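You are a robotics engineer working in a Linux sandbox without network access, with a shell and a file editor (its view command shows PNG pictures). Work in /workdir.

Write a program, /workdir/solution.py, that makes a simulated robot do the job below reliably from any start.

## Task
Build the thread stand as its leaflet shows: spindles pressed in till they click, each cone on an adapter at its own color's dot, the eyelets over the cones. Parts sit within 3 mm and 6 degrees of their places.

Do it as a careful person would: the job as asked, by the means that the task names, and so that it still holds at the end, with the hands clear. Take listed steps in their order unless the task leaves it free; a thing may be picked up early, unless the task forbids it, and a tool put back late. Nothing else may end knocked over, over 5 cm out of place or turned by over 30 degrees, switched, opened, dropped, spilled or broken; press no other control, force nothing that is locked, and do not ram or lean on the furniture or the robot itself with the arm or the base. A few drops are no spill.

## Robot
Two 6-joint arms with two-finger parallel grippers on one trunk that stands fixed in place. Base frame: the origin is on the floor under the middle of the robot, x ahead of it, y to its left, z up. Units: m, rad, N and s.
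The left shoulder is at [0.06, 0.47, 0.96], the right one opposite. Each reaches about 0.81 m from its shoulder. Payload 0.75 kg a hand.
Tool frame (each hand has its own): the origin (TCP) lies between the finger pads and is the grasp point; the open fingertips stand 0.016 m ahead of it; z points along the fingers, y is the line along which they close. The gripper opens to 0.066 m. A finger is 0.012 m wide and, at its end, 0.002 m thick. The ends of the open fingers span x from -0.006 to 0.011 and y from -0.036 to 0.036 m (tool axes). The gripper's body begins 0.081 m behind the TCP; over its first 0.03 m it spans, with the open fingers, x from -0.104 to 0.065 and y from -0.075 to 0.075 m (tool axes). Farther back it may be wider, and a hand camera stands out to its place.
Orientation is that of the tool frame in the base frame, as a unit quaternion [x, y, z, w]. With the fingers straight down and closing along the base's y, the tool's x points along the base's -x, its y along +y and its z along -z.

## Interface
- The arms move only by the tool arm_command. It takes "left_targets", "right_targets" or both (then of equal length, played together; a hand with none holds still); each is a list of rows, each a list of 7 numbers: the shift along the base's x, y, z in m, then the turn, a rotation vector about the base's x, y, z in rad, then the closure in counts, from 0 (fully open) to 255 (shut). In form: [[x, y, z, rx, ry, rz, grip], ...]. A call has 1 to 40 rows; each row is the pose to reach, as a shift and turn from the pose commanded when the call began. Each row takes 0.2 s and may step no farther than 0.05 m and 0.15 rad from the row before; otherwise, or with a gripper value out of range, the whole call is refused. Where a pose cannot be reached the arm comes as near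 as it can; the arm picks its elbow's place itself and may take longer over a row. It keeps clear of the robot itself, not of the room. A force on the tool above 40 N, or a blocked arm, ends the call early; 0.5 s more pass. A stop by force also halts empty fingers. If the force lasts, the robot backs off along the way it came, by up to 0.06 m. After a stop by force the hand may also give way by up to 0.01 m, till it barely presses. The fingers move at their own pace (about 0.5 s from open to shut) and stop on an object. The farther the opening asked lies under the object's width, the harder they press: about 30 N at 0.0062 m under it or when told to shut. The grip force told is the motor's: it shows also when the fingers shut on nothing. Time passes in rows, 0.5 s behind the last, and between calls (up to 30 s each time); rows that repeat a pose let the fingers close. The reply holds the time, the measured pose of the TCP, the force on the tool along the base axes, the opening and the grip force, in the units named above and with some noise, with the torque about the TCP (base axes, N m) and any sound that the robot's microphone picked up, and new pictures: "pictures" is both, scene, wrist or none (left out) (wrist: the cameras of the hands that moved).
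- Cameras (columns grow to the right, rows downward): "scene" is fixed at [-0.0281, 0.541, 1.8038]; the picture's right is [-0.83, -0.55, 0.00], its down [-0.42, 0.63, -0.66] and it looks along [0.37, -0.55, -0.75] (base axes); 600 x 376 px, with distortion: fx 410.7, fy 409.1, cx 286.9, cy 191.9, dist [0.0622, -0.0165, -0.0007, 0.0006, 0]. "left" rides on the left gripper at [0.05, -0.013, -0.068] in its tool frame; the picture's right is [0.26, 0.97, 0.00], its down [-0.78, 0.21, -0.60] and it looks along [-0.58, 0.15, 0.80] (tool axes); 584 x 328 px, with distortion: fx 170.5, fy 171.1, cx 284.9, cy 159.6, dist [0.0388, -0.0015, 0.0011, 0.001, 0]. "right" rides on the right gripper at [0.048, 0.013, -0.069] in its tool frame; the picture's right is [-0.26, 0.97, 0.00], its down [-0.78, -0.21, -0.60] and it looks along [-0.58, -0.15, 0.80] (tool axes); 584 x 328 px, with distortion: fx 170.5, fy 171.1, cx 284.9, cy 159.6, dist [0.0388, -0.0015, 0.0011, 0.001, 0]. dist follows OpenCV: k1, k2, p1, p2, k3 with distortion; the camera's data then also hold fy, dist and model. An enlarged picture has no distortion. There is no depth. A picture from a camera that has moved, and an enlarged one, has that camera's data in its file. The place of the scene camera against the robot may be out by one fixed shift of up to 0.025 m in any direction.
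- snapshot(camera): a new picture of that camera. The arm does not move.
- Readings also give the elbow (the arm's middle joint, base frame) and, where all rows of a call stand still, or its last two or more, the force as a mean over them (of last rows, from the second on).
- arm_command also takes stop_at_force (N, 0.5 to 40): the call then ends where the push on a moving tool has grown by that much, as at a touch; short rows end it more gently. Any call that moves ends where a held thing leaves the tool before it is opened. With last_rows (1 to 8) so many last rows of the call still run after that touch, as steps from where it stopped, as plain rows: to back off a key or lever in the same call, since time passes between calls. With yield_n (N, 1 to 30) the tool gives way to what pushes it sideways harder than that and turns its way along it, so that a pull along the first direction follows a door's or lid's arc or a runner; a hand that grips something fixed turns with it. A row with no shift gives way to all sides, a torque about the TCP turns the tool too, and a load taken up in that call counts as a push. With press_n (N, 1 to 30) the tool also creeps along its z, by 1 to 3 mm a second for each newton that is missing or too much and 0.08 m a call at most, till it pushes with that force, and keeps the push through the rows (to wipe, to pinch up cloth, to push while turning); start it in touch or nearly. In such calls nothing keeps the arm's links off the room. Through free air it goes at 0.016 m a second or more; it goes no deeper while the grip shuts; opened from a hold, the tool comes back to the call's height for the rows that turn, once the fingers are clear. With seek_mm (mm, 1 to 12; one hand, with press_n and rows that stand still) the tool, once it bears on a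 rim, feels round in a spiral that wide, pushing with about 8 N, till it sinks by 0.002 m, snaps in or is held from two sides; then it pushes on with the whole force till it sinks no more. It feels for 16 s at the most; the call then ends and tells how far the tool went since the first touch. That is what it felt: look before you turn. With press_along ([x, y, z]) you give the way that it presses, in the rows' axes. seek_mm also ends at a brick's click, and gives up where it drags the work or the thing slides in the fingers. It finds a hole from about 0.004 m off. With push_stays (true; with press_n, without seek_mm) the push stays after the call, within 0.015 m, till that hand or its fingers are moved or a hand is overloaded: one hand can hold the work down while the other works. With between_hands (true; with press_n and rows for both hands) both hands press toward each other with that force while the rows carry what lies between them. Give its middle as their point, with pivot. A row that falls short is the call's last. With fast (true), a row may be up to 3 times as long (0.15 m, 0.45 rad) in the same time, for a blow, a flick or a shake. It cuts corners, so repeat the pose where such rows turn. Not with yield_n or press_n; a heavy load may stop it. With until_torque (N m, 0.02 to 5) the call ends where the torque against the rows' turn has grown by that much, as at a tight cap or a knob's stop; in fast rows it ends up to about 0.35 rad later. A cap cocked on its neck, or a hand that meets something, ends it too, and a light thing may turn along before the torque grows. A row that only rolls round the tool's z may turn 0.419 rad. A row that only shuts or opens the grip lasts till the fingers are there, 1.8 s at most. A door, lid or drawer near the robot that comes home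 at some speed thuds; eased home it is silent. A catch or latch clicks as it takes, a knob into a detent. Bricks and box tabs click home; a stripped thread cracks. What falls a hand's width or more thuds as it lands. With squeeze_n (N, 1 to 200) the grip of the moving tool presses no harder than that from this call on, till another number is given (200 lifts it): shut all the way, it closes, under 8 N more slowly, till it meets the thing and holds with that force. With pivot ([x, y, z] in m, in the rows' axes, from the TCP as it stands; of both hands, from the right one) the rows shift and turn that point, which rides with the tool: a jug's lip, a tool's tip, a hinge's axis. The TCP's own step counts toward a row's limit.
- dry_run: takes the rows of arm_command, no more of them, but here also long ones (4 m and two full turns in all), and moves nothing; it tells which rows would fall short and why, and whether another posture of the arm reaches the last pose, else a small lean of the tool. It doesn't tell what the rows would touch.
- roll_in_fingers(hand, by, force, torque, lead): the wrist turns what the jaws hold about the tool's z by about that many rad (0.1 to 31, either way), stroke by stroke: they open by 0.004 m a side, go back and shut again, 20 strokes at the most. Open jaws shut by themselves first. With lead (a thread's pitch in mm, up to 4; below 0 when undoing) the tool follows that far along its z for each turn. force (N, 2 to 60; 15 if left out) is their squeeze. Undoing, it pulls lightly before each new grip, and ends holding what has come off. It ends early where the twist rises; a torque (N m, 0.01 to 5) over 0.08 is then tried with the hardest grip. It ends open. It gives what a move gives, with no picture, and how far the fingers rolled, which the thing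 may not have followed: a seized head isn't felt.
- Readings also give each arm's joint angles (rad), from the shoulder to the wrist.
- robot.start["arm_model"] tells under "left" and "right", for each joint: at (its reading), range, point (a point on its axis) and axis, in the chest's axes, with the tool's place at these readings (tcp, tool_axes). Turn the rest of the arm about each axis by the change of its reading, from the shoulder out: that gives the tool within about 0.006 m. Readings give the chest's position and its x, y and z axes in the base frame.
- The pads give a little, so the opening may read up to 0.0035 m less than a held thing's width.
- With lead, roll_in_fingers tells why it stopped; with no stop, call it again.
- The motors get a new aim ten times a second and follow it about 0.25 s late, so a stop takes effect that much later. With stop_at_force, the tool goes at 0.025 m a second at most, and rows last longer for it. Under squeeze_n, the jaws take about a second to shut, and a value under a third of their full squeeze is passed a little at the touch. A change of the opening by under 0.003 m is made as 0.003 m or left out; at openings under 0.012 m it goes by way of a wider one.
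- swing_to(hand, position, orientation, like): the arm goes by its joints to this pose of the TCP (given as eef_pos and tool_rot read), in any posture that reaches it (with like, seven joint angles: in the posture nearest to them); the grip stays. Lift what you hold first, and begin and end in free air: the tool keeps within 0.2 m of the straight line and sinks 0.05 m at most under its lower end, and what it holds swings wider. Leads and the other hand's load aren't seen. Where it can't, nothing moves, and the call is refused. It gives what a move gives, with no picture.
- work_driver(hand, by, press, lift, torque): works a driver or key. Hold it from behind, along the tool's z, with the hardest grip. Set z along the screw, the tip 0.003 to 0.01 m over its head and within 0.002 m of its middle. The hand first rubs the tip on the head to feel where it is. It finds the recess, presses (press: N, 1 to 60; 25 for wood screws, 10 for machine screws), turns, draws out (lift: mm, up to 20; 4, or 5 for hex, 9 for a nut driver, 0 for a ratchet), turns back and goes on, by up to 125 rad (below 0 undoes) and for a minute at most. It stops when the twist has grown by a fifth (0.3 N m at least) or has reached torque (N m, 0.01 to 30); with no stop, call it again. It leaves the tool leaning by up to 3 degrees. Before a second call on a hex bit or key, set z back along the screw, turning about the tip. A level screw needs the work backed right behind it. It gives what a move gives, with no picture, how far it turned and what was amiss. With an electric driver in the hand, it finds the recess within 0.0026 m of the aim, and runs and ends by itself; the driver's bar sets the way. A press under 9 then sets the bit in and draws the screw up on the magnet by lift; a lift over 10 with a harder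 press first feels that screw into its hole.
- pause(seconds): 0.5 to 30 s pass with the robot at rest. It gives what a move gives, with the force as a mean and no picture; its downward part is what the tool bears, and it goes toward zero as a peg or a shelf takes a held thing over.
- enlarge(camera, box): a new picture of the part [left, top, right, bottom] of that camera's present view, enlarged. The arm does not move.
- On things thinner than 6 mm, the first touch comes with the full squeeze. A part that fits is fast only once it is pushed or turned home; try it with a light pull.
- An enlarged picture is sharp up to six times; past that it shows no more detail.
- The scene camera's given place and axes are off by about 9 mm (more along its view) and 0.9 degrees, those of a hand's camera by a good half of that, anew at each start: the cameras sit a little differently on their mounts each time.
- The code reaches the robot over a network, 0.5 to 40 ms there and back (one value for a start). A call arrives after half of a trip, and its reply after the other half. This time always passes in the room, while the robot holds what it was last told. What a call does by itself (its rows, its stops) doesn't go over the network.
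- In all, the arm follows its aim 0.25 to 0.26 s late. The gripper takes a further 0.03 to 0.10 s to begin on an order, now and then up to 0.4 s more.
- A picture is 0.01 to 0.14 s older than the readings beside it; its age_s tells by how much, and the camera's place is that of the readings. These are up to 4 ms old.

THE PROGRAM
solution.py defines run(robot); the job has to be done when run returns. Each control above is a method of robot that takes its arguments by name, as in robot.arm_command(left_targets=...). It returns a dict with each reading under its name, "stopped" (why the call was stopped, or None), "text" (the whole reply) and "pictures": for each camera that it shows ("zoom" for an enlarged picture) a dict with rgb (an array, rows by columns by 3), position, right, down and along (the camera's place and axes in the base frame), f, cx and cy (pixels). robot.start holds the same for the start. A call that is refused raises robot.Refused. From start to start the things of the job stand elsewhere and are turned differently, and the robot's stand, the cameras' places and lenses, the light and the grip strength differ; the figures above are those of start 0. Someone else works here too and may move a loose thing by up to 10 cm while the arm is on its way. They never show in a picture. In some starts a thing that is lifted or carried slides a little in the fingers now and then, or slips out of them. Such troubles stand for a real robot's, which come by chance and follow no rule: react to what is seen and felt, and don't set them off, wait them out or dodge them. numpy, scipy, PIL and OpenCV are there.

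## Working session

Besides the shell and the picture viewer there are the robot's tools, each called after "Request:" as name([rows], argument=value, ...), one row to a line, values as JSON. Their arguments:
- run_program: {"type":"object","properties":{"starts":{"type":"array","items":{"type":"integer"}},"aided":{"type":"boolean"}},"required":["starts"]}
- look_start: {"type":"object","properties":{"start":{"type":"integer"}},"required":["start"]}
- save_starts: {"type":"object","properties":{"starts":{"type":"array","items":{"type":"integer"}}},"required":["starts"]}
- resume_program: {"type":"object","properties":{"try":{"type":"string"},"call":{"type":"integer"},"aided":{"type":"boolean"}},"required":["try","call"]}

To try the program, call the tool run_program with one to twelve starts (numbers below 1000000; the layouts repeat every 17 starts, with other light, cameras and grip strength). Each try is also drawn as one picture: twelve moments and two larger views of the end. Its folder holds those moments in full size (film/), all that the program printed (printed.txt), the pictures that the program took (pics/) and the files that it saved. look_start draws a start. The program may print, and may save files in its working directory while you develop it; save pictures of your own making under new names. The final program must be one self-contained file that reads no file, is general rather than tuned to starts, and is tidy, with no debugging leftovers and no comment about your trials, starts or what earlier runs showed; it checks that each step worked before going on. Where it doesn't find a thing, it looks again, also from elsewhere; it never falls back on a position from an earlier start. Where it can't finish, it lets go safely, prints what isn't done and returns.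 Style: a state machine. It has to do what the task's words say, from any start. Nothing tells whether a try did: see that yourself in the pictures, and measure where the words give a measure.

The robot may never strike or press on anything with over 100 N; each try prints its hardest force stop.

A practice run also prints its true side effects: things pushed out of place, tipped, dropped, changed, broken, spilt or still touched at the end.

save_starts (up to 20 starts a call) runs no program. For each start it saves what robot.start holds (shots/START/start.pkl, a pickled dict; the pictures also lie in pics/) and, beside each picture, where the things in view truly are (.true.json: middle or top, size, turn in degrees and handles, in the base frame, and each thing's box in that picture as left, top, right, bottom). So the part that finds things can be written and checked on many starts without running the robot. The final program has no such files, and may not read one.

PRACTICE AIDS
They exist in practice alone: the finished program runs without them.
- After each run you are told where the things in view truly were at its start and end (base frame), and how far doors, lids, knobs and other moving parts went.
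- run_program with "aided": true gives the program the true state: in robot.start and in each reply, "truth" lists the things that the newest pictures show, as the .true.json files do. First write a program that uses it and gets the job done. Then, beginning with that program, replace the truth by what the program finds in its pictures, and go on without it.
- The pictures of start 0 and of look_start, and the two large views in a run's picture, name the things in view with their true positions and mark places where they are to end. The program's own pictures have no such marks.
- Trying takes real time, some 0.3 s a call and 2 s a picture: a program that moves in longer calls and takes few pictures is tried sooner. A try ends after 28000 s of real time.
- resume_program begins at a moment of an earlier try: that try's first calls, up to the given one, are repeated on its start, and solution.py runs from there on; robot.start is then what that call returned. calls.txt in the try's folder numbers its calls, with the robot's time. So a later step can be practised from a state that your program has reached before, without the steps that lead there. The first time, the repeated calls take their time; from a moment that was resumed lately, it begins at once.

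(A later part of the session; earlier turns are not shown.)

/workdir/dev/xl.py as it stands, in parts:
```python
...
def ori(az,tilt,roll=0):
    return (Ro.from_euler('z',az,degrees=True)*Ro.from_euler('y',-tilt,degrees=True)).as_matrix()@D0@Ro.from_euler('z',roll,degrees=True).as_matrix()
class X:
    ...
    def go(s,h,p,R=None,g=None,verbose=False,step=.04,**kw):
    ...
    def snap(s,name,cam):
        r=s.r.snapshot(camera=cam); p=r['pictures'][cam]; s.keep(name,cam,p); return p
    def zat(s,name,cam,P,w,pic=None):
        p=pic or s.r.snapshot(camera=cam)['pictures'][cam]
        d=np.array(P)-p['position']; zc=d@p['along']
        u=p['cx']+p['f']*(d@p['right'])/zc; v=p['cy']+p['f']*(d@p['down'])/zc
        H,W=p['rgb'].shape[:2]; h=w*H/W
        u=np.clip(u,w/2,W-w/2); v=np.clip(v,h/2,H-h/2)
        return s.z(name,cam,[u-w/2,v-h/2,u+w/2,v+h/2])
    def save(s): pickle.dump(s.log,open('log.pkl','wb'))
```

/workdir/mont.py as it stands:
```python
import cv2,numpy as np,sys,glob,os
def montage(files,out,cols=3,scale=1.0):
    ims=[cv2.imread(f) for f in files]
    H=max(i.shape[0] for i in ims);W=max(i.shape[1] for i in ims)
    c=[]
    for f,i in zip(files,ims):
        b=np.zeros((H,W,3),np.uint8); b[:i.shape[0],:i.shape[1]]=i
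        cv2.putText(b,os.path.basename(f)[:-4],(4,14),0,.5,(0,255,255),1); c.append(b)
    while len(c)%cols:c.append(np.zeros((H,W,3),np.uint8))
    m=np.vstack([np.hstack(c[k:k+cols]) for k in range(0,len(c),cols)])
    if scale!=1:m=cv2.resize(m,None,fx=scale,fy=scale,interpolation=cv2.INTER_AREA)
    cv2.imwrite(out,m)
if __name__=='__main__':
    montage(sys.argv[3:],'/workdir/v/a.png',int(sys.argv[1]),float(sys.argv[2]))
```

View /workdir/v/b.png

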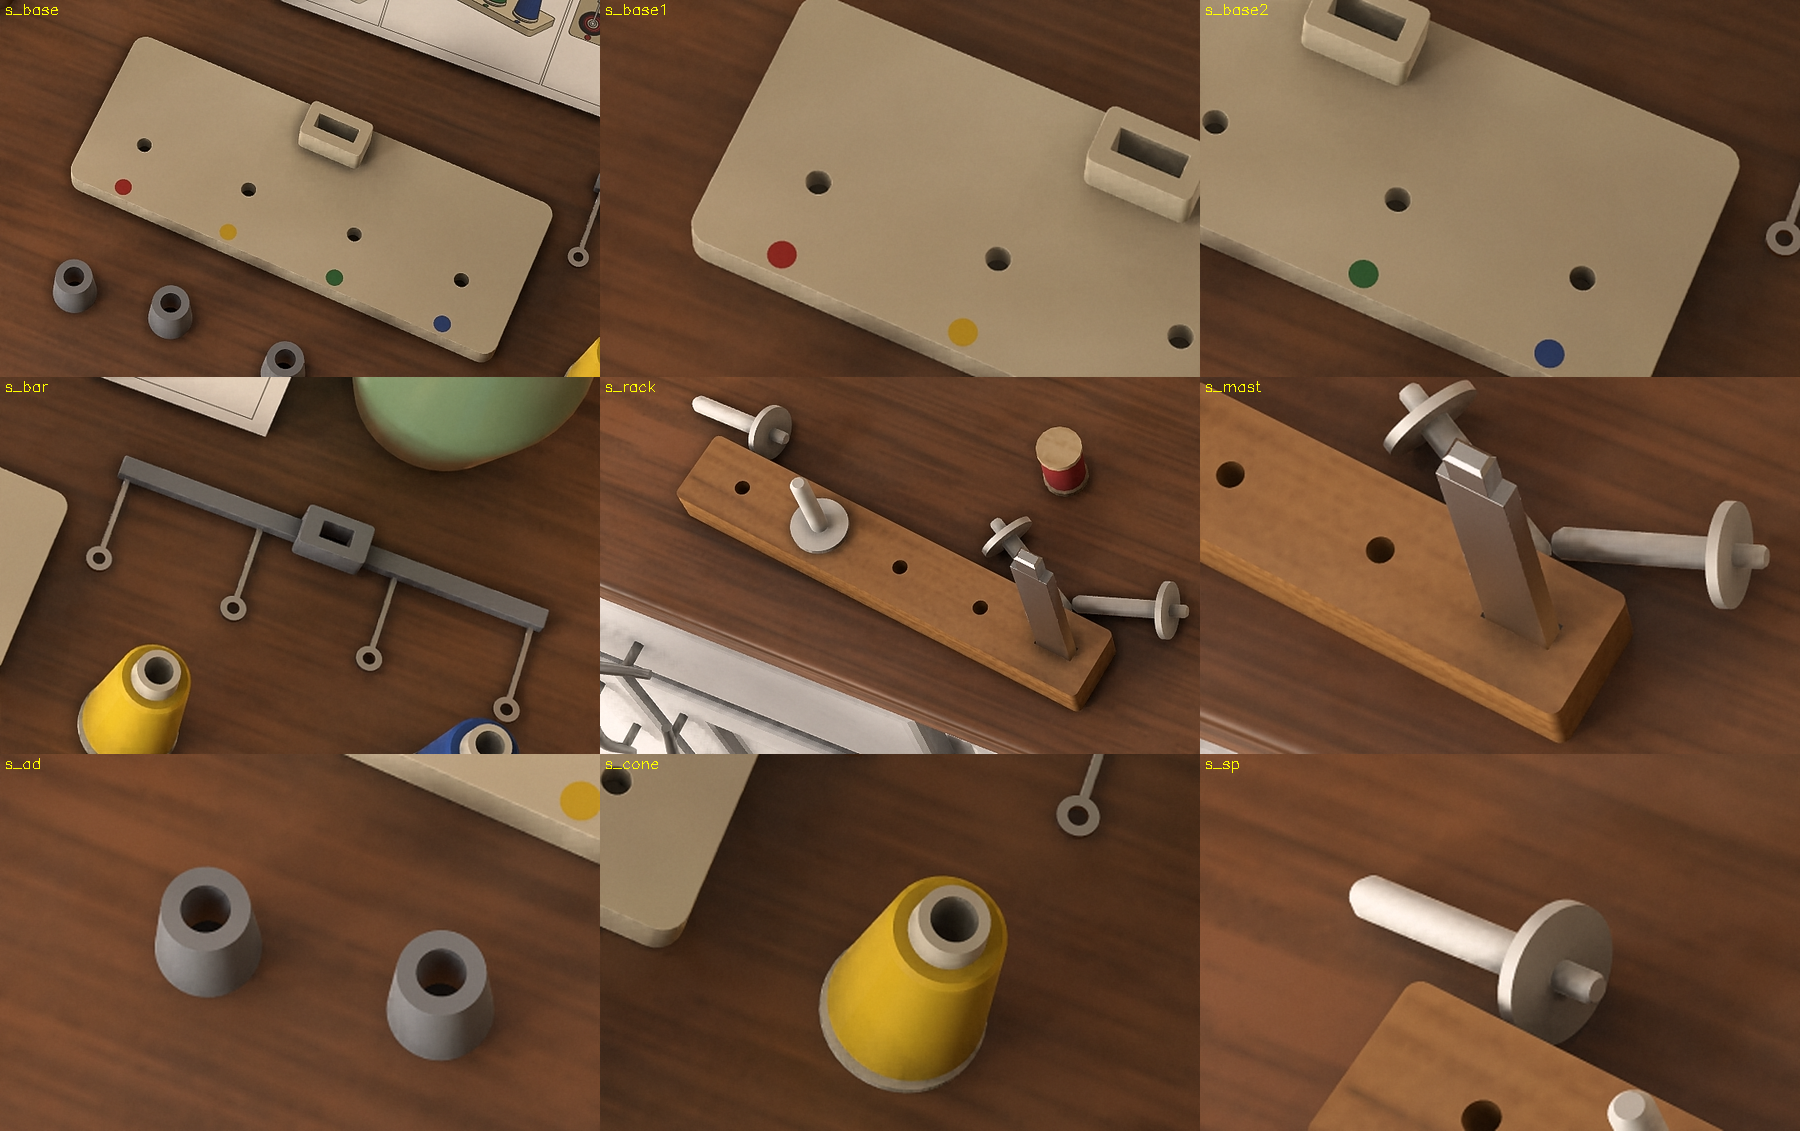

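View /workdir/v/a.png

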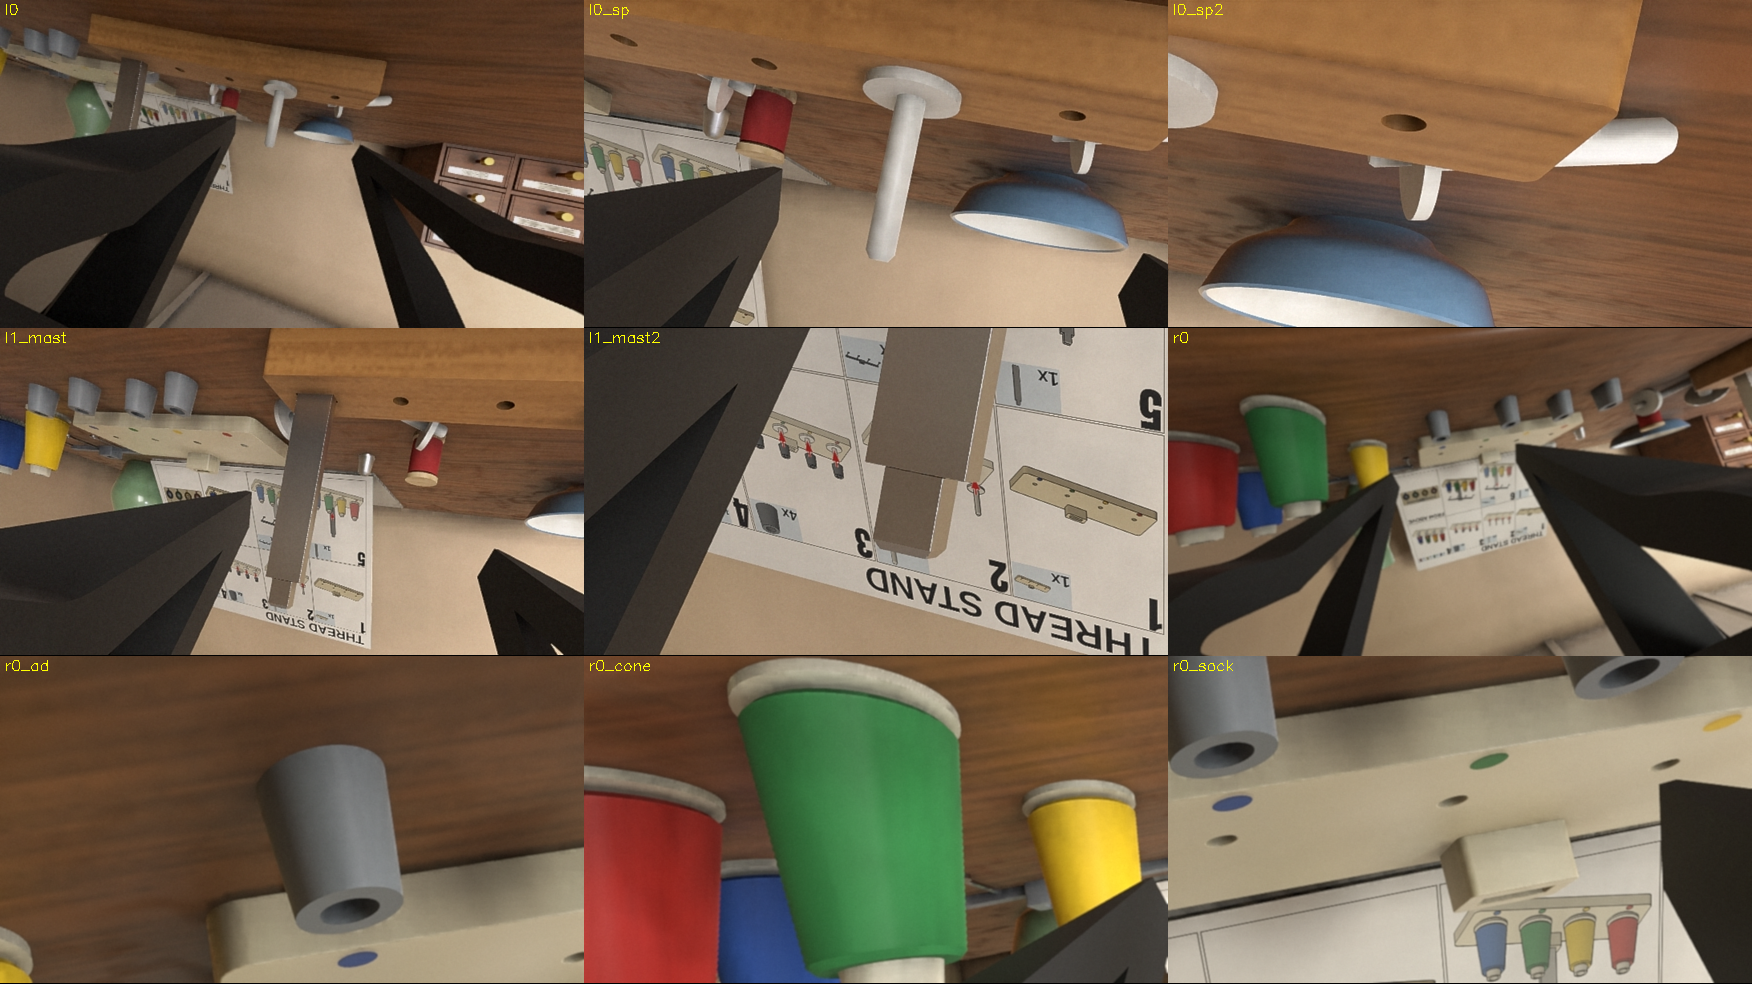

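View /workdir/runs/005_start7/s.png

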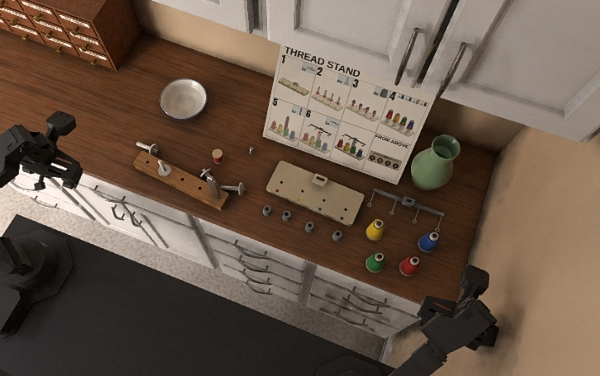

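```bash
cd /workdir
cat > dev/geo.py <<'E'
import numpy as np
import cv2
from scipy.spatial.transform import Rotation

# ---------------------------------------------------------------- geometry

MM = 0.001
DEG = np.pi / 180
EX, EY, EZ = np.eye(3)


def unit(v):
    v = np.asarray(v, float)
    return v / np.maximum(np.linalg.norm(v, axis=-1, keepdims=True), 1e-12)


def rot(vector):
    return cv2.Rodrigues(np.asarray(vector, float))[0]


def rotvec(R):
    return Rotation.from_matrix(R).as_rotvec()


def pose(R=None, p=(0, 0, 0)):
    T = np.eye(4)
    if R is not None:
        T[:3, :3] = R
    T[:3, 3] = p
    return T


def shift(x=0.0, y=0.0, z=0.0):
    return pose(None, (x, y, z))


def inv(T):
    return pose(T[:3, :3].T, -T[:3, :3].T @ T[:3, 3])


def apply(T, points):
    return np.asarray(points, float) @ T[:3, :3].T + T[:3, 3]


def moved(T, d):
    """T shifted by d[:3] and turned about its own origin by d[3:], both in the outer axes."""
    return pose(rot(d[3:]) @ T[:3, :3], T[:3, 3] + d[:3])


def gap(T, S):
    """The d for which moved(S, d) is T."""
    return np.r_[T[:3, 3] - S[:3, 3], rotvec(T[:3, :3] @ S[:3, :3].T)]


def flat(x, y, z, yaw=0.0):
    return pose(rot(EZ * yaw), (x, y, z))


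def yaw_of(T):
    return np.arctan2(T[1, 0], T[0, 0])


def along(axis, p=(0, 0, 0)):
    """A pose at p whose z is the given axis."""
    z = unit(axis)
    x = unit(np.cross(EY if abs(z[1]) < 0.9 else EX, z))
    return pose(np.c_[x, np.cross(z, x), z], p)


def angle(a, b):
    return np.arccos(np.clip(unit(a) @ unit(b), -1, 1))


def wrap(a):
    return (a + np.pi) % (2 * np.pi) - np.pi
E
cat > dev/vis.py <<'E'
from geo import *
from scipy.spatial import ConvexHull

# ---------------------------------------------------------------- shapes


class Shape:
    """A rigid thing as convex solids, sharp edges and round walls, all given in mm."""

    def __init__(self, step=1.5):
        self.step = step
        self.solids, self.corners, self.walls = [], [], []
        self.points, self.tangents, self.weights = np.zeros((0, 3)), np.zeros((0, 3)), np.zeros(0)

    def solid(self, corners):
        corners = np.asarray(corners, float) * MM
        self.solids.append(np.unique(ConvexHull(corners).equations.round(7), axis=0))
        self.corners.append(corners)
        return self

    def edge(self, points, tangents, weight):
        self.points = np.r_[self.points, points * MM]
        self.tangents = np.r_[self.tangents, unit(tangents)]
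        self.weights = np.r_[self.weights, np.full(len(points), weight)]
        return self

    def line(self, a, b, weight=1.0, count=None):
        a, b = np.asarray(a, float), np.asarray(b, float)
        n = count or max(2, int(np.linalg.norm(b - a) / self.step))
        t = np.linspace(0, 1, n + 2)[1:-1, None]
        return self.edge(a + t * (b - a), np.tile(b - a, (n, 1)), weight)

    def circle(self, r, z, at=(0, 0), weight=1.0, count=None):
        a = np.linspace(0, 2 * np.pi, count or max(20, int(2 * np.pi * r / self.step)), endpoint=False)
        c, s = np.cos(a), np.sin(a)
        return self.edge(np.c_[at[0] + r * c, at[1] + r * s, z + 0 * a], np.c_[-s, c, 0 * a], weight)

    def outline(self, lx, ly, z, at=(0, 0), corner=0.0, weight=1.0, count=None):
        x, y = lx / 2, ly / 2
        for s in (-1, 1):
            self.line((at[0] - x + corner, at[1] + s * y, z), (at[0] + x - corner, at[1] + s * y, z), weight, count)
            self.line((at[0] + s * x, at[1] - y + corner, z), (at[0] + s * x, at[1] + y - corner, z), weight, count)
        return self

    def frustum(self, r0, z0, r1, z1, at=(0, 0), wall=True):
        a = np.linspace(0, 2 * np.pi, 20, endpoint=False)
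        ring = np.c_[np.cos(a), np.sin(a)]
        self.solid(np.r_[np.c_[ring * r0 + at, z0 + 0 * a], np.c_[ring * r1 + at, z1 + 0 * a]])
        if wall:
            self.walls.append(np.r_[r0, z0, r1, z1, at] * MM)
        return self

    def box(self, lx, ly, z0, z1, at=(0, 0), corner=0.0):
        x, y = lx / 2, ly / 2
        k = corner * 0.6
        return self.solid([(at[0] + sx * (x - dx), at[1] + sy * (y - dy), z) for sx in (-1, 1) for sy in (-1, 1)
                           for dx, dy in {(k, 0), (0, k)} for z in (z0, z1)])

    def uprights(self, lx, ly, z0, z1, at=(0, 0), weight=1.0):
        for sx in (-1, 1):
            for sy in (-1, 1):
                x, y = at[0] + sx * lx / 2, at[1] + sy * ly / 2
                self.line((x, y, z0), (x, y, z1), weight)
        return self

    def hides(self, eye, points):
        """Which of the points lie behind one of the solids, seen from the eye (own axes, m)."""
        hidden = np.zeros(len(points), bool)
        rays = points - eye
        for planes in self.solids:
            outside = planes[:, :3] @ eye + planes[:, 3] + 0.15 * MM
            rate = rays @ planes[:, :3].T
            t = -outside / np.where(np.abs(rate) < 1e-12, 1e-12, rate)
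            enter = np.where(rate < 0, t, 0).max(1)
            leave = np.where(rate >= 0, t, 1).min(1)
            hidden |= enter < leave
        return hidden

    def contour(self, eye):
        """Points, tangents and weights of the edges that show from the eye."""
        points, tangents, weights = [self.points], [self.tangents], [self.weights]
        for r0, z0, r1, z1, x, y in self.walls:
            ex, ey = eye[0] - x, eye[1] - y
            c = (r0 + (r1 - r0) / (z1 - z0) * (eye[2] - z0)) / max(np.hypot(ex, ey), 1e-9)
            if abs(c) >= 1:
                continue
            n = max(2, int(abs(z1 - z0) / MM / self.step))
            t = np.linspace(0, 1, n + 2)[1:-1, None]
            for a in np.arctan2(ey, ex) + np.array([-1, 1]) * np.arccos(c):
                low = np.array([x + r0 * np.cos(a), y + r0 * np.sin(a), z0])
                high = np.array([x + r1 * np.cos(a), y + r1 * np.sin(a), z1])
                points.append(low + t * (high - low))
                tangents.append(np.tile(unit(high - low), (n, 1)))
                weights.append(np.ones(n))
        points, tangents, weights = map(np.concatenate, (points, tangents, weights))
        shown = ~self.hides(eye, points)
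        return points[shown], tangents[shown], weights[shown]


# ---------------------------------------------------------------- pictures


class Picture:
    """One picture with its lens; `read` is the camera's pose as the robot reports it."""

    def __init__(self, data):
        self.rgb = np.ascontiguousarray(data["rgb"])
        self.height, self.width = self.rgb.shape[:2]
        self.f = np.array([data["f"], data.get("fy", data["f"])], float)
        self.centre = np.array([data["cx"], data["cy"]], float)
        self.dist = np.asarray(data.get("dist", np.zeros(5)), float)
        u, _, vt = np.linalg.svd(np.c_[data["right"], data["down"], data["along"]])
        self.read = pose(u @ vt, data["position"])
        self.pose = self.read.copy()
        self.smooth = cv2.GaussianBlur(self.rgb.astype(np.float32), (0, 0), 0.8)

    def lens(self, local):
        x, y = (local[..., :2] / np.maximum(local[..., 2:], 1e-4)).clip(-3, 3).T
        k1, k2, p1, p2, _ = self.dist
        r2 = x * x + y * y
        k = 1 + k1 * r2 + k2 * r2 * r2
        bent = np.array([x * k + 2 * p1 * x * y + p2 * (r2 + 2 * x * x), y * k + p1 * (r2 + 2 * y * y) + 2 * p2 * x * y])
        return bent.T * self.f + self.centre + PIXEL_SHIFT

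    def project(self, points):
        return self.lens(apply(inv(self.pose), points))

    def rays(self, pixels):
        bent = (np.asarray(pixels, float).reshape(-1, 2) - self.centre - PIXEL_SHIFT) / self.f
        xy = cv2.undistortPoints(bent[:, None], np.eye(3), self.dist)[:, 0]
        return unit(np.c_[xy, np.ones(len(xy))] @ self.pose[:3, :3].T)

    def on_level(self, pixels, z):
        rays, eye = self.rays(pixels), self.pose[:3, 3]
        return eye + rays * ((z - eye[2]) / np.minimum(rays[:, 2], -1e-3))[:, None]

    def inside(self, pixels, margin=0):
        return ((pixels >= margin) & (pixels <= (self.width - 1 - margin, self.height - 1 - margin))).all(-1)

    def sample(self, pixels, image=None):
        pixels = np.asarray(pixels, np.float32)
        grid = pixels.reshape(-1, pixels.shape[-2] if pixels.ndim > 2 else 1, 2)
        out = cv2.remap(self.smooth if image is None else image, grid, None, cv2.INTER_LINEAR,
                        borderMode=cv2.BORDER_REPLICATE)
        return out.reshape(pixels.shape[:-1] + out.shape[2:])

    def find_edges(self, pixels, normals, reach):
        """Offset along each normal to the best edge within reach (pixels), and that edge's strength."""
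        n = int(np.ceil(reach)) + 2
        s = np.arange(-n, n + 1)
        line = pixels[:, None] + normals[:, None] * s[:, None]
        side = normals[:, None, ::-1] * (1, -1)
        profile = (self.sample(line) + self.sample(line + 1.5 * side) + self.sample(line - 1.5 * side)) / 3
        slope = np.linalg.norm(profile[:, 2:] - profile[:, :-2], axis=2) / 2
        inner = slope[:, 1:-1]
        peak = (inner >= slope[:, :-2]) & (inner >= slope[:, 2:])
        merit = peak * np.sqrt(inner) * np.exp(-0.5 * (s[2:-2] / (0.7 * reach)) ** 2)
        k = merit.argmax(1) + 1
        rows = np.arange(len(pixels))
        a, b, c = slope[rows, k - 1], slope[rows, k], slope[rows, k + 1]
        fine = (0.5 * (a - c) / np.minimum(a - 2 * b + c, -1e-6)).clip(-0.5, 0.5)
        return s[k + 1] + fine, b * (merit.max(1) > 0)


PIXEL_SHIFT = 0.0
E
cat > dev/meas.py <<'E'
"""offline: fit shape parameters + per-picture poses to edges"""
from vis import *
import pickle
from scipy.optimize import least_squares
def load(run):
    return {n:(Picture(p),S,c) for n,c,S,p in pickle.load(open(f'/workdir/runs/{run}/log.pkl','rb'))}
def edges(pic,shape,T,reach,occ=()):
    eye=apply(inv(T),pic.pose[:3,3])
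    P,Tn,W=shape.contour(eye); P=apply(T,P); Tn=Tn@T[:3,:3].T
    ok=np.ones(len(P),bool)
    for s,S in occ: ok&=~s.hides(apply(inv(S),pic.pose[:3,3]),apply(inv(S),P))
    uv=pic.project(P); t=unit(pic.project(P+Tn*1e-4)-uv); n=t[:,::-1]*(1,-1)
    ok&=pic.inside(uv,3)
    uv,n,W=uv[ok],n[ok],W[ok]
    o,st=pic.find_edges(uv,n,reach)
    return uv,n,o,st,W
def draw(pic,shape,T,k=2):
    im=cv2.resize(pic.rgb[...,::-1],None,fx=k,fy=k,interpolation=cv2.INTER_CUBIC)
    P,_,_=shape.contour(apply(inv(T),pic.pose[:3,3]))
    for u in pic.project(apply(T,P)):
        if abs(u).max()<5000: cv2.circle(im,(int(((u[0]+.5)*k-.5)*16),int(((u[1]+.5)*k-.5)*16)),14,(255,0,255),-1,cv2.LINE_AA,4)
    return im
def fitshape(make,par,free,groups,reaches=(20,12,8,5,3,2.5,2.5),sig=(.05,.05,.05,.2,.2,.2),psig=1.0):
    """groups: list of [pics, T, mask of dofs]; finite-difference on nearest contour points"""
    from scipy.spatial import cKDTree
    par=dict(par); par0=dict(par)
    for it,reach in enumerate(reaches):
        sh=make(**par); fr=free if it>=2 else []
        var=[make(**dict(par,**{k:par[k]+.05})) for k in fr]
        rowsJ=[];rowsr=[];stats=[]
        for gi,g in enumerate(groups):
            pics,T=g[0],g[1]
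            for pic in pics:
                uv,n,o,st,W=edges(pic,sh,T,reach)
                w=W*np.clip((st-1.5)/4,0,1)/(1+(o/(reach/4))**2)
                J=np.zeros((len(uv),6*len(groups)+len(fr)))
                def dn(s,S):
                    P,_,_=s.contour(apply(inv(S),pic.pose[:3,3])); u=pic.project(apply(S,P))
                    d,i=cKDTree(u).query(uv); return np.where(d<1.5,((u[i]-uv)*n).sum(1),0)
                for k in range(6):
                    d=np.zeros(6); d[k]=2e-5 if k<3 else 2e-4
                    J[:,6*gi+k]=dn(sh,moved(T,d))/d[k]
                for k,s in enumerate(var): J[:,6*len(groups)+k]=dn(s,T)/.05
                rowsJ.append(J*np.sqrt(w)[:,None]); rowsr.append(o*np.sqrt(w)); stats.append(round(float(np.sqrt((w*o*o).sum()/w.sum())),2))
        J=np.vstack(rowsJ); r=np.concatenate(rowsr)
        pri=np.r_[np.concatenate([1/np.array(g[2] if len(g)>2 else sig)**2 for g in groups]),np.ones(len(fr))/psig**2]*(reach/2)**2
        x=np.linalg.solve(J.T@J+np.diag(pri),J.T@r)
        for gi,g in enumerate(groups): g[1]=moved(g[1],x[6*gi:6*gi+6])
        for k,name in enumerate(fr): par[name]+=x[6*len(groups)+k]
    print('rms',stats); print({k:round(float(v),2) for k,v in par.items()})
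    return par
E
cat > dev/m1.py <<'E'
from meas import *
L=load('005_start7'); L4=load('004_start7')
def base(h=12,pitch=64,hx=-16,dx=-42,rh=4.7,rd=5,sx=33,sl=38,sw=22,ol=25,ow=9,lx=100,ly=264,top=38):
    s=Shape(2.0)
    s.box(lx,ly,0,h,corner=8).box(sw,sl,h,top,(sx,0),3)
    s.outline(lx,ly,h,corner=9,count=40).outline(lx,ly,0,corner=9,count=30)
    for k in range(4):
        y=(1.5-k)*pitch; s.circle(rh,h,(hx,y),count=24).circle(rd,h,(dx,y),count=24)
    s.outline(sw,sl,top,(sx,0),3,count=12).outline(ow,ol,top,(sx,0),count=10)
    return s
T=flat(.534,-.19,.909,-3*DEG)
p=L['s_base'][0]
# init from dots
uv=np.array([[123,187],[228,232],[334,277],[442,323],[144,145],[248,189],[354,234],[461,280],[336,129]],float)
W=p.on_level(uv,.921); print(np.round(apply(inv(T),W)*1000,1))
print(np.round(apply(inv(T),p.on_level([[336,129]],.947))*1000,1))
print(np.round(apply(inv(T),p.on_level([[100,105],[230,71],[520,290],[300,271]],.921))*1000,1))
E
cd dev; python3 m1.py
```

```text
Traceback (most recent call last):
  File "/workdir/dev/m1.py", line 2, in <module>
    L=load('005_start7'); L4=load('004_start7')
                             ~~~~^^^^^^^^^^^^^^
  File "/workdir/dev/meas.py", line 6, in load
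    return {n:(Picture(p),S,c) for n,c,S,p in pickle.load(open(f'/workdir/runs/{run}/log.pkl','rb'))}
                                   ^^^^^^^
ValueError: not enough values to unpack (expected 4, got 3)
```

```bash
cd /workdir/dev; sed -i "s/; L4=load('004_start7')//" m1.py; python3 m1.py
```

```text
[[ -42.8   97.5   12. ]
 [ -42.8   30.1   12. ]
 [ -42.5  -36.9   12. ]
 [ -42.4 -104.3   12. ]
 [ -13.5   97.5   12. ]
 [ -13.4   30.5   12. ]
 [ -13.3  -37.    12. ]
 [ -13.6 -104.3   12. ]
 [  43.1   -1.3   12. ]]
[[32.4 -4.2 38. ]]
[[  -1.1  132.1   12. ]
 [  51.2   71.    12. ]
 [  -5.1 -137.5   12. ]
 [ -47.3  -17.6   12. ]]
```

```bash
cd /workdir/dev; cat > m1.py <<'E'
from meas import *
L=load('005_start7')
def base(h=12,pitch=66,hx=-13,dx=-42,rh=4.7,rd=5,sx=33,sl=38,sw=22,ol=25,ow=9,lx=100,ly=264,top=38):
    s=Shape(2.0)
    s.box(lx,ly,0,h,corner=8).box(sw,sl,h,top,(sx,0),3)
    s.outline(lx,ly,h,corner=9,count=40).outline(lx,ly,0,corner=9,count=30,weight=.3)
    for k in range(4):
        y=(1.5-k)*pitch; s.circle(rh,h,(hx,y),count=24).circle(rd,h,(dx,y),count=24)
    s.outline(sw,sl,top,(sx,0),3,count=12).outline(ow,ol,top,(sx,0),count=10)
    return s
def pnp(p,uv,P):
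    K=np.array([[p.f[0],0,p.centre[0]],[0,p.f[1],p.centre[1]],[0,0,1]])
    T0=inv(p.pose)@flat(.534,-.19,.909,-3*DEG)
    ok,r,t=cv2.solvePnP(np.array(P,float)*MM,np.array(uv,float),K,p.dist,cv2.Rodrigues(T0[:3,:3])[0],T0[:3,3].copy().reshape(3,1),True)
    return p.pose@pose(rot(r.ravel()),t.ravel())
ys=[99,33,-33,-99]
P=[(-42,y,12) for y in ys]+[(-13,y,12) for y in ys]+[(33,0,38)]
p=L['s_base'][0]
T=pnp(p,[[123,187],[228,232],[334,277],[442,323],[144,145],[248,189],[354,234],[461,280],[336,129]],P)
print(gap(T,flat(.534,-.19,.909,-3*DEG)))
G=[[[L[n][0] for n in('s_base','s_base1','s_base2')],T]]
import os
def load4(n):
    return {a:Picture(c) for a,b,c in pickle.load(open('/workdir/runs/004_start7/log.pkl','rb'))}[n]
p2=load4('r0z')
T2=pnp(p2,[[531,54],[377,93],[240,128],[117,159],[525,117],[385,150],[258,179],[340,260]],P[:7]+P[8:])
G.append([[p2],T2])
par=dict(h=12,pitch=66,hx=-13,dx=-42,rh=4.7,rd=5,sx=33,sl=38,sw=22,ol=25,ow=9,lx=100,ly=264,top=38)
par=fitshape(base,par,[k for k in par if k not in('pitch',)],G,reaches=(6,5,5,4,4,3,3,2.5,2.5,2))
for g in G: print(np.round(gap(g[1],flat(.534,-.19,.909,-3*DEG))*[1000,1000,1000,57.3,57.3,57.3],1))
ims=[draw(p,base(**par),g[1],1.5)[:490,:876] for g in G for p in g[0]]
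cv2.imwrite('../v/a.png',np.vstack([np.hstack(ims[:2]),np.hstack(ims[2:])]))
E
python3 m1.py
```

```text
[-0.00892119 -0.00469362  0.01977563  0.0308384   0.03883433  0.01126807]
rms [0.19, 0.25, 0.24, 0.28]
{'h': 14.67, 'pitch': 66.0, 'hx': -13.85, 'dx': -42.54, 'rh': 4.13, 'rd': 4.83, 'sx': 34.12, 'sl': 37.93, 'sw': 21.48, 'ol': 24.81, 'ow': 8.68, 'lx': 100.1, 'ly': 263.92, 'top': 34.97}
[-9.8 -5.7 23.7  0.2  0.4  0.1]
[ 3.6  6.8 11.6  0.6 -1.5  3.1]
```

View /workdir/v/a.png

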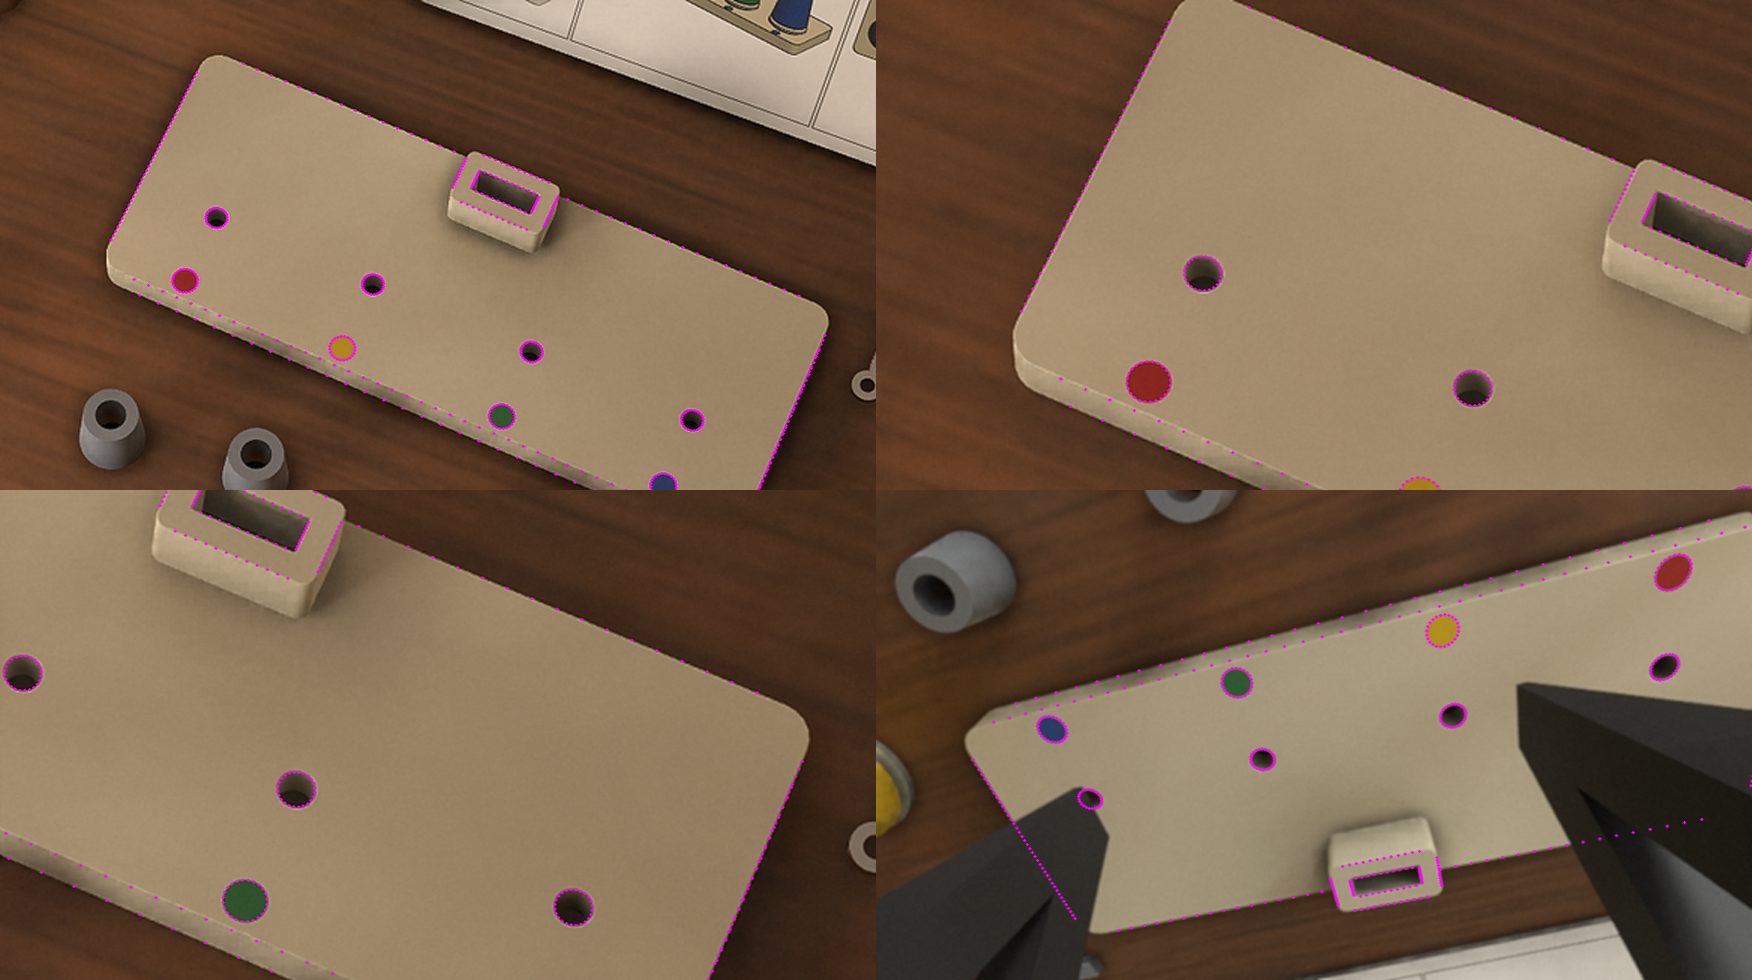

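```bash
cd /workdir; cat > solution.py <<'E'
import sys; sys.path.insert(0,'/workdir/dev')
from xl import *
def run(robot):
    x=X(robot)
    base=[t for t in robot.start['truth'] if t['name']=='thread stand base'][0]; B=np.array(base['centre'])
    x.go('left',[.25,.40,1.15],ori(0,0),pictures='none')
    rng=np.random.default_rng(1)
    x.go('right',B+[-.07,0,.17],ori(10,20),pictures='none')
    for i in range(36):
        tilt=rng.uniform(10,50); az=rng.uniform(-10,45); roll=rng.uniform(-25,25)
        p=B+[rng.uniform(-.07,-.02),rng.uniform(-.08,.08),rng.uniform(.09,.15)]
        r=x.go('right',p,ori(az,tilt,roll),pictures='none')
        x.snap('c%02d'%i,'right')
        if i%6==0:
            for j,d in enumerate([[.01,0,0],[-.01,0,0],[0,.01,0],[0,-.01,0],[0,0,.01],[0,0,-.01]]):
                x.go('right',x.pose('right')[0]+d,pictures='none'); x.snap('c%02d_%d'%(i,j),'right')
    p=x.snap('s','scene')
    C=np.array([.42,-.12,1.2])
    a=C-p['position']; a/=np.linalg.norm(a)
    for k,(roll,g) in enumerate([(0,0),(0,255),(90,255),(90,0)]):
        R=ori(np.degrees(np.arctan2(a[1],a[0])),90+np.degrees(np.arccos(-a[2])),roll)
        x.go('right',C,R,g=g,pictures='none'); x.go('right',C,R,g=g,pictures='none')
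        x.zat('g%d'%k,'scene',C-R[:,2]*.1,200,p); x.zat('h%d'%k,'scene',C-R[:,2]*.03,90,p)
        x.snap('w%d'%k,'right')
    x.save()
E
```

```text
(no output)
```

Request:
run_program(starts=[7], aided=true)

```text
start 7: the program ran to its end; ended at 107 s after 167 calls; force stops 0; side effects: none; picture: runs/006_start7/film.png
truly, at the start (base frame, m): thread stand base middle [0.534, -0.19, 0.928], turned -93.0 degrees; cone adapter middle [0.432, -0.085, 0.922], turned 37.0 degrees; red thread cone middle [0.426, -0.5, 0.95], turned -23.0 degrees; cone adapter middle [0.438, -0.142, 0.922], turned 59.0 degrees; yellow thread cone middle [0.488, -0.384, 0.95], turned -16.0 degrees; cone adapter middle [0.432, -0.213, 0.922], turned 114.0 degrees; green thread cone middle [0.402, -0.413, 0.95], turned 25.0 degrees; cone adapter middle [0.437, -0.293, 0.922], turned 73.0 degrees; blue thread cone middle [0.509, -0.528, 0.95], turned -156.0 degrees; flat mast middle [0.412, 0.06, 0.994], turned -96.0 degrees; thread guide bar middle [0.587, -0.445, 0.917], turned -90.0 degrees; cone spindle middle [0.482, 0.316, 0.922], turned 12.0 degrees; cone spindle middle [0.43, 0.229, 0.963], turned -96.0 degrees; cone spindle middle [0.459, 0.101, 0.922], turned -46.0 degrees; cone spindle middle [0.458, 0.032, 0.922], turned 146.0 degrees; spindle rack middle [0.424, 0.177, 0.923], turned -96.0 degrees
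truly, at the end (base frame, m): thread stand base middle [0.534, -0.19, 0.928], turned -93.0 degrees; cone adapter middle [0.432, -0.085, 0.922], turned 37.0 degrees; red thread cone middle [0.426, -0.5, 0.95], turned -23.0 degrees; cone adapter middle [0.438, -0.142, 0.922], turned 59.0 degrees; yellow thread cone middle [0.488, -0.384, 0.95], turned -16.0 degrees; cone adapter middle [0.432, -0.213, 0.922], turned 114.0 degrees; green thread cone middle [0.402, -0.413, 0.95], turned 25.0 degrees; cone adapter middle [0.437, -0.293, 0.922], turned 73.0 degrees; blue thread cone middle [0.509, -0.528, 0.95], turned -156.0 degrees; flat mast middle [0.412, 0.06, 0.994], turned -96.0 degrees; thread guide bar middle [0.587, -0.445, 0.917], turned -90.0 degrees; cone spindle middle [0.482, 0.316, 0.922], turned 12.0 degrees; cone spindle middle [0.43, 0.229, 0.963], turned -96.0 degrees; cone spindle middle [0.459, 0.101, 0.922], turned -46.0 degrees; cone spindle middle [0.458, 0.032, 0.922], turned 146.0 degrees; thimble middle [0.59, 0.03, 0.92], turned 90.0 degrees
 0.066 q [0.483, 0.082, 0.0, 1.707, -0.244, 0.681, 0.112]
go right 2 err [ 6.2 -2.5 -3.7] [-0.35  0.27 -0.25] None F [6.3, 3.4, 1.4] w 0.066 q [0.485, 0.073, 0.0, 1.724, -0.257, 0.679, 0.124]
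go right 2 err [-3.3 -2.6  1.5] [ 0.03 -0.1   0.  ] None F [-3.4, -3.0, -1.9] w 0.066 q [0.506, 0.073, 0.0, 1.721, -0.274, 0.686, 0.152]
go right 2 err [ 0.8  6.7 -0.8] [0.04 0.13 0.14] None F [4.8, 3.9, 0.6] w 0.066 q [0.496, 0.072, 0.0, 1.726, -0.26, 0.681, 0.133]
go right 2 err [-2.2 -1.  -6.3] [-0.2   0.7   0.05] None F [-0.2, 0.0, -2.8] w 0.066 q [0.496, 0.066, 0.0, 1.716, -0.25, 0.709, 0.12]
go right 2 err [ 2.8  0.9 12.1] [ 0.45 -1.04  0.19] None F [3.4, 3.3, 2.4] w 0.066 q [0.492, 0.066, 0.0, 1.717, -0.251, 0.686, 0.12]
go right 6 err [-0.1 -5.8 -3.8] [-1.07 -0.25 -0.53] None F [-4.3, -4.9, -0.9] w 0.066 q [0.843, 0.236, 0.0, 1.529, -0.803, 0.859, 1.45]
go right 11 err [-3.1  3.6  2.1] [ 0.82  1.32 -0.31] None F [-5.8, -2.2, -2.3] w 0.066 q [0.546, 0.201, 0.0, 1.407, 0.024, 1.121, -0.417]
go right 9 err [ 3.9 -2.6  0.7] [-1.54  0.04  0.2 ] None F [-6.5, -6.7, -3.6] w 0.066 q [0.717, 0.534, 0.0, 0.836, -0.183, 1.581, 0.705]
go right 6 err [ 0.   5.1 -4.9] [ 0.16  1.11 -0.04] None F [4.2, 5.1, 0.2] w 0.066 q [0.712, 0.159, 0.0, 1.662, -0.216, 0.579, 0.414]
go right 5 err [-2.3 -3.2  4.4] [ 1.06 -0.26 -0.07] None F [-7.3, -3.5, -3.3] w 0.066 q [0.546, 0.431, 0.0, 0.99, 0.058, 1.487, -0.166]
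go right 15 err [ 4.3 -1.2  3.3] [-0.56 -0.3  -0.3 ] None F [-0.5, -0.9, 2.0] w 0.066 q [0.939, 0.021, 0.0, 2.007, -2.581, 0.981, 2.585]
go right 2 err [0.8 0.4 2.7] [ 0.27 -0.38 -0.14] None F [0.8, 0.7, 2.6] w 0.066 q [0.951, 0.024, 0.0, 2.012, -2.576, 1.002, 2.594]
go right 2 err [ 0.2  0.3 -0.5] [ 0.22 -0.13 -0.15] None F [0.3, 0.8, 3.2] w 0.0 q [0.953, 0.024, 0.0, 2.019, -2.576, 1.005, 2.599]
go right 2 err [ 0.1  1.2 -1.7] [-0.07  0.13  0.15] None F [1.6, 0.7, 1.7] w 0.0 q [0.953, 0.024, 0.0, 2.019, -2.576, 0.998, 2.599]
go right 14 err [-1.   2.2 -4.5] [-53.69 -24.29 -24.35] None F [0.5, -0.5, -0.6] w 0.0 q [0.962, 0.024, 0.0, 2.021, -2.552, 0.995, 3.039]
go right 10 err [-1.2  2.1 -5.6] [-53.56 -23.57 -24.33] None F [-0.5, -1.0, -0.9] w 0.0 q [0.965, 0.024, 0.0, 2.021, -2.539, 0.995, 3.039]
go right 10 err [-2.1  3.2 -5.5] [-53.53 -23.68 -24.21] None F [-0.8, -0.2, -1.1] w 0.0658 q [0.969, 0.024, 0.0, 2.019, -2.539, 0.995, 3.039]
go right 10 err [-2.9  3.4 -7. ] [-52.96 -22.5  -23.96] None F [-1.7, -2.9, -1.6] w 0.0658 q [0.977, 0.024, 0.0, 2.018, -2.515, 0.995, 3.039]
```

```bash
cd /workdir/runs/006_start7; python3 ../../mont.py 3 1 g0.png g1.png g3.png h0.png h1.png h3.png w0.png w1.png c03.png; head -12 printed.txt | cut -c1-150
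```

```text
go left 9 err [-0.3 -1.1  7.3] [-0.57 -0.23  0.  ] None F [2.3, -1.3, 3.7] w 0.066 q [0.351, -0.463, 0.0, 1.688, 0.009, 1.913, 0.353]
go right 5 err [-2.6 -2.2 -8.3] [-0.11  1.05  0.01] None F [-5.1, -4.6, -4.0] w 0.066 q [0.667, 0.257, 0.0, 1.169, -0.154, 1.426, 0.492]
go right 8 err [0.6 2.7 6.2] [1.03 0.69 0.36] None F [2.2, 1.3, 2.4] w 0.066 q [0.445, 0.211, 0.0, 1.422, 0.201, 1.005, -0.668]
go right 2 err [-2.7 -1.3 -2.9] [-0.1   0.33  0.15] None F [-6.6, -2.1, -2.6] w 0.066 q [0.433, 0.237, 0.0, 1.395, 0.208, 1.018, -0.684]
go right 2 err [ 8.1 -1.  -6.7] [-0.23  0.41 -0.02] None F [7.4, 2.8, 1.2] w 0.066 q [0.435, 0.236, 0.0, 1.417, 0.206, 1.005, -0.684]
go right 2 err [-5.  -1.8 -0.3] [-0.24  0.13  0.08] None F [-1.1, -0.9, -2.4] w 0.066 q [0.457, 0.234, 0.0, 1.419, 0.194, 1.002, -0.658]
go right 2 err [0.4 5.5 1.2] [0.25 0.02 0.05] None F [6.3, 4.0, 1.7] w 0.066 q [0.445, 0.227, 0.0, 1.426, 0.202, 1.002, -0.674]
go right 2 err [-1.7 -0.7 -5.2] [-0.18  0.42  0.25] None F [-0.9, -0.7, -2.5] w 0.066 q [0.445, 0.227, 0.0, 1.408, 0.202, 1.033, -0.674]
go right 2 err [2.3 0.  6.2] [ 0.23 -0.66 -0.39] None F [6.7, 2.9, 1.6] w 0.066 q [0.445, 0.227, 0.0, 1.424, 0.202, 1.004, -0.674]
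go right 8 err [ 1.6 -2.9  6.4] [-1.32 -0.8  -0.22] None F [-1.8, -3.2, 0.3] w 0.066 q [0.822, 0.147, 0.0, 1.58, -0.576, 0.848, 0.901]
go right 6 err [-4.8  1.2 -0.3] [ 0.53  0.71 -0.8 ] None F [-5.2, -2.1, -1.8] w 0.066 q [0.461, 0.14, 0.0, 1.508, 0.063, 1.1, -0.295]
go right 8 err [ 2.3 -2.5 -0. ] [-1.41 -0.28  0.54] None F [-5.5, -5.7, -3.7] w 0.066 q [0.654, 0.33, 0.0, 1.101, -0.192, 1.454, 0.778]
```

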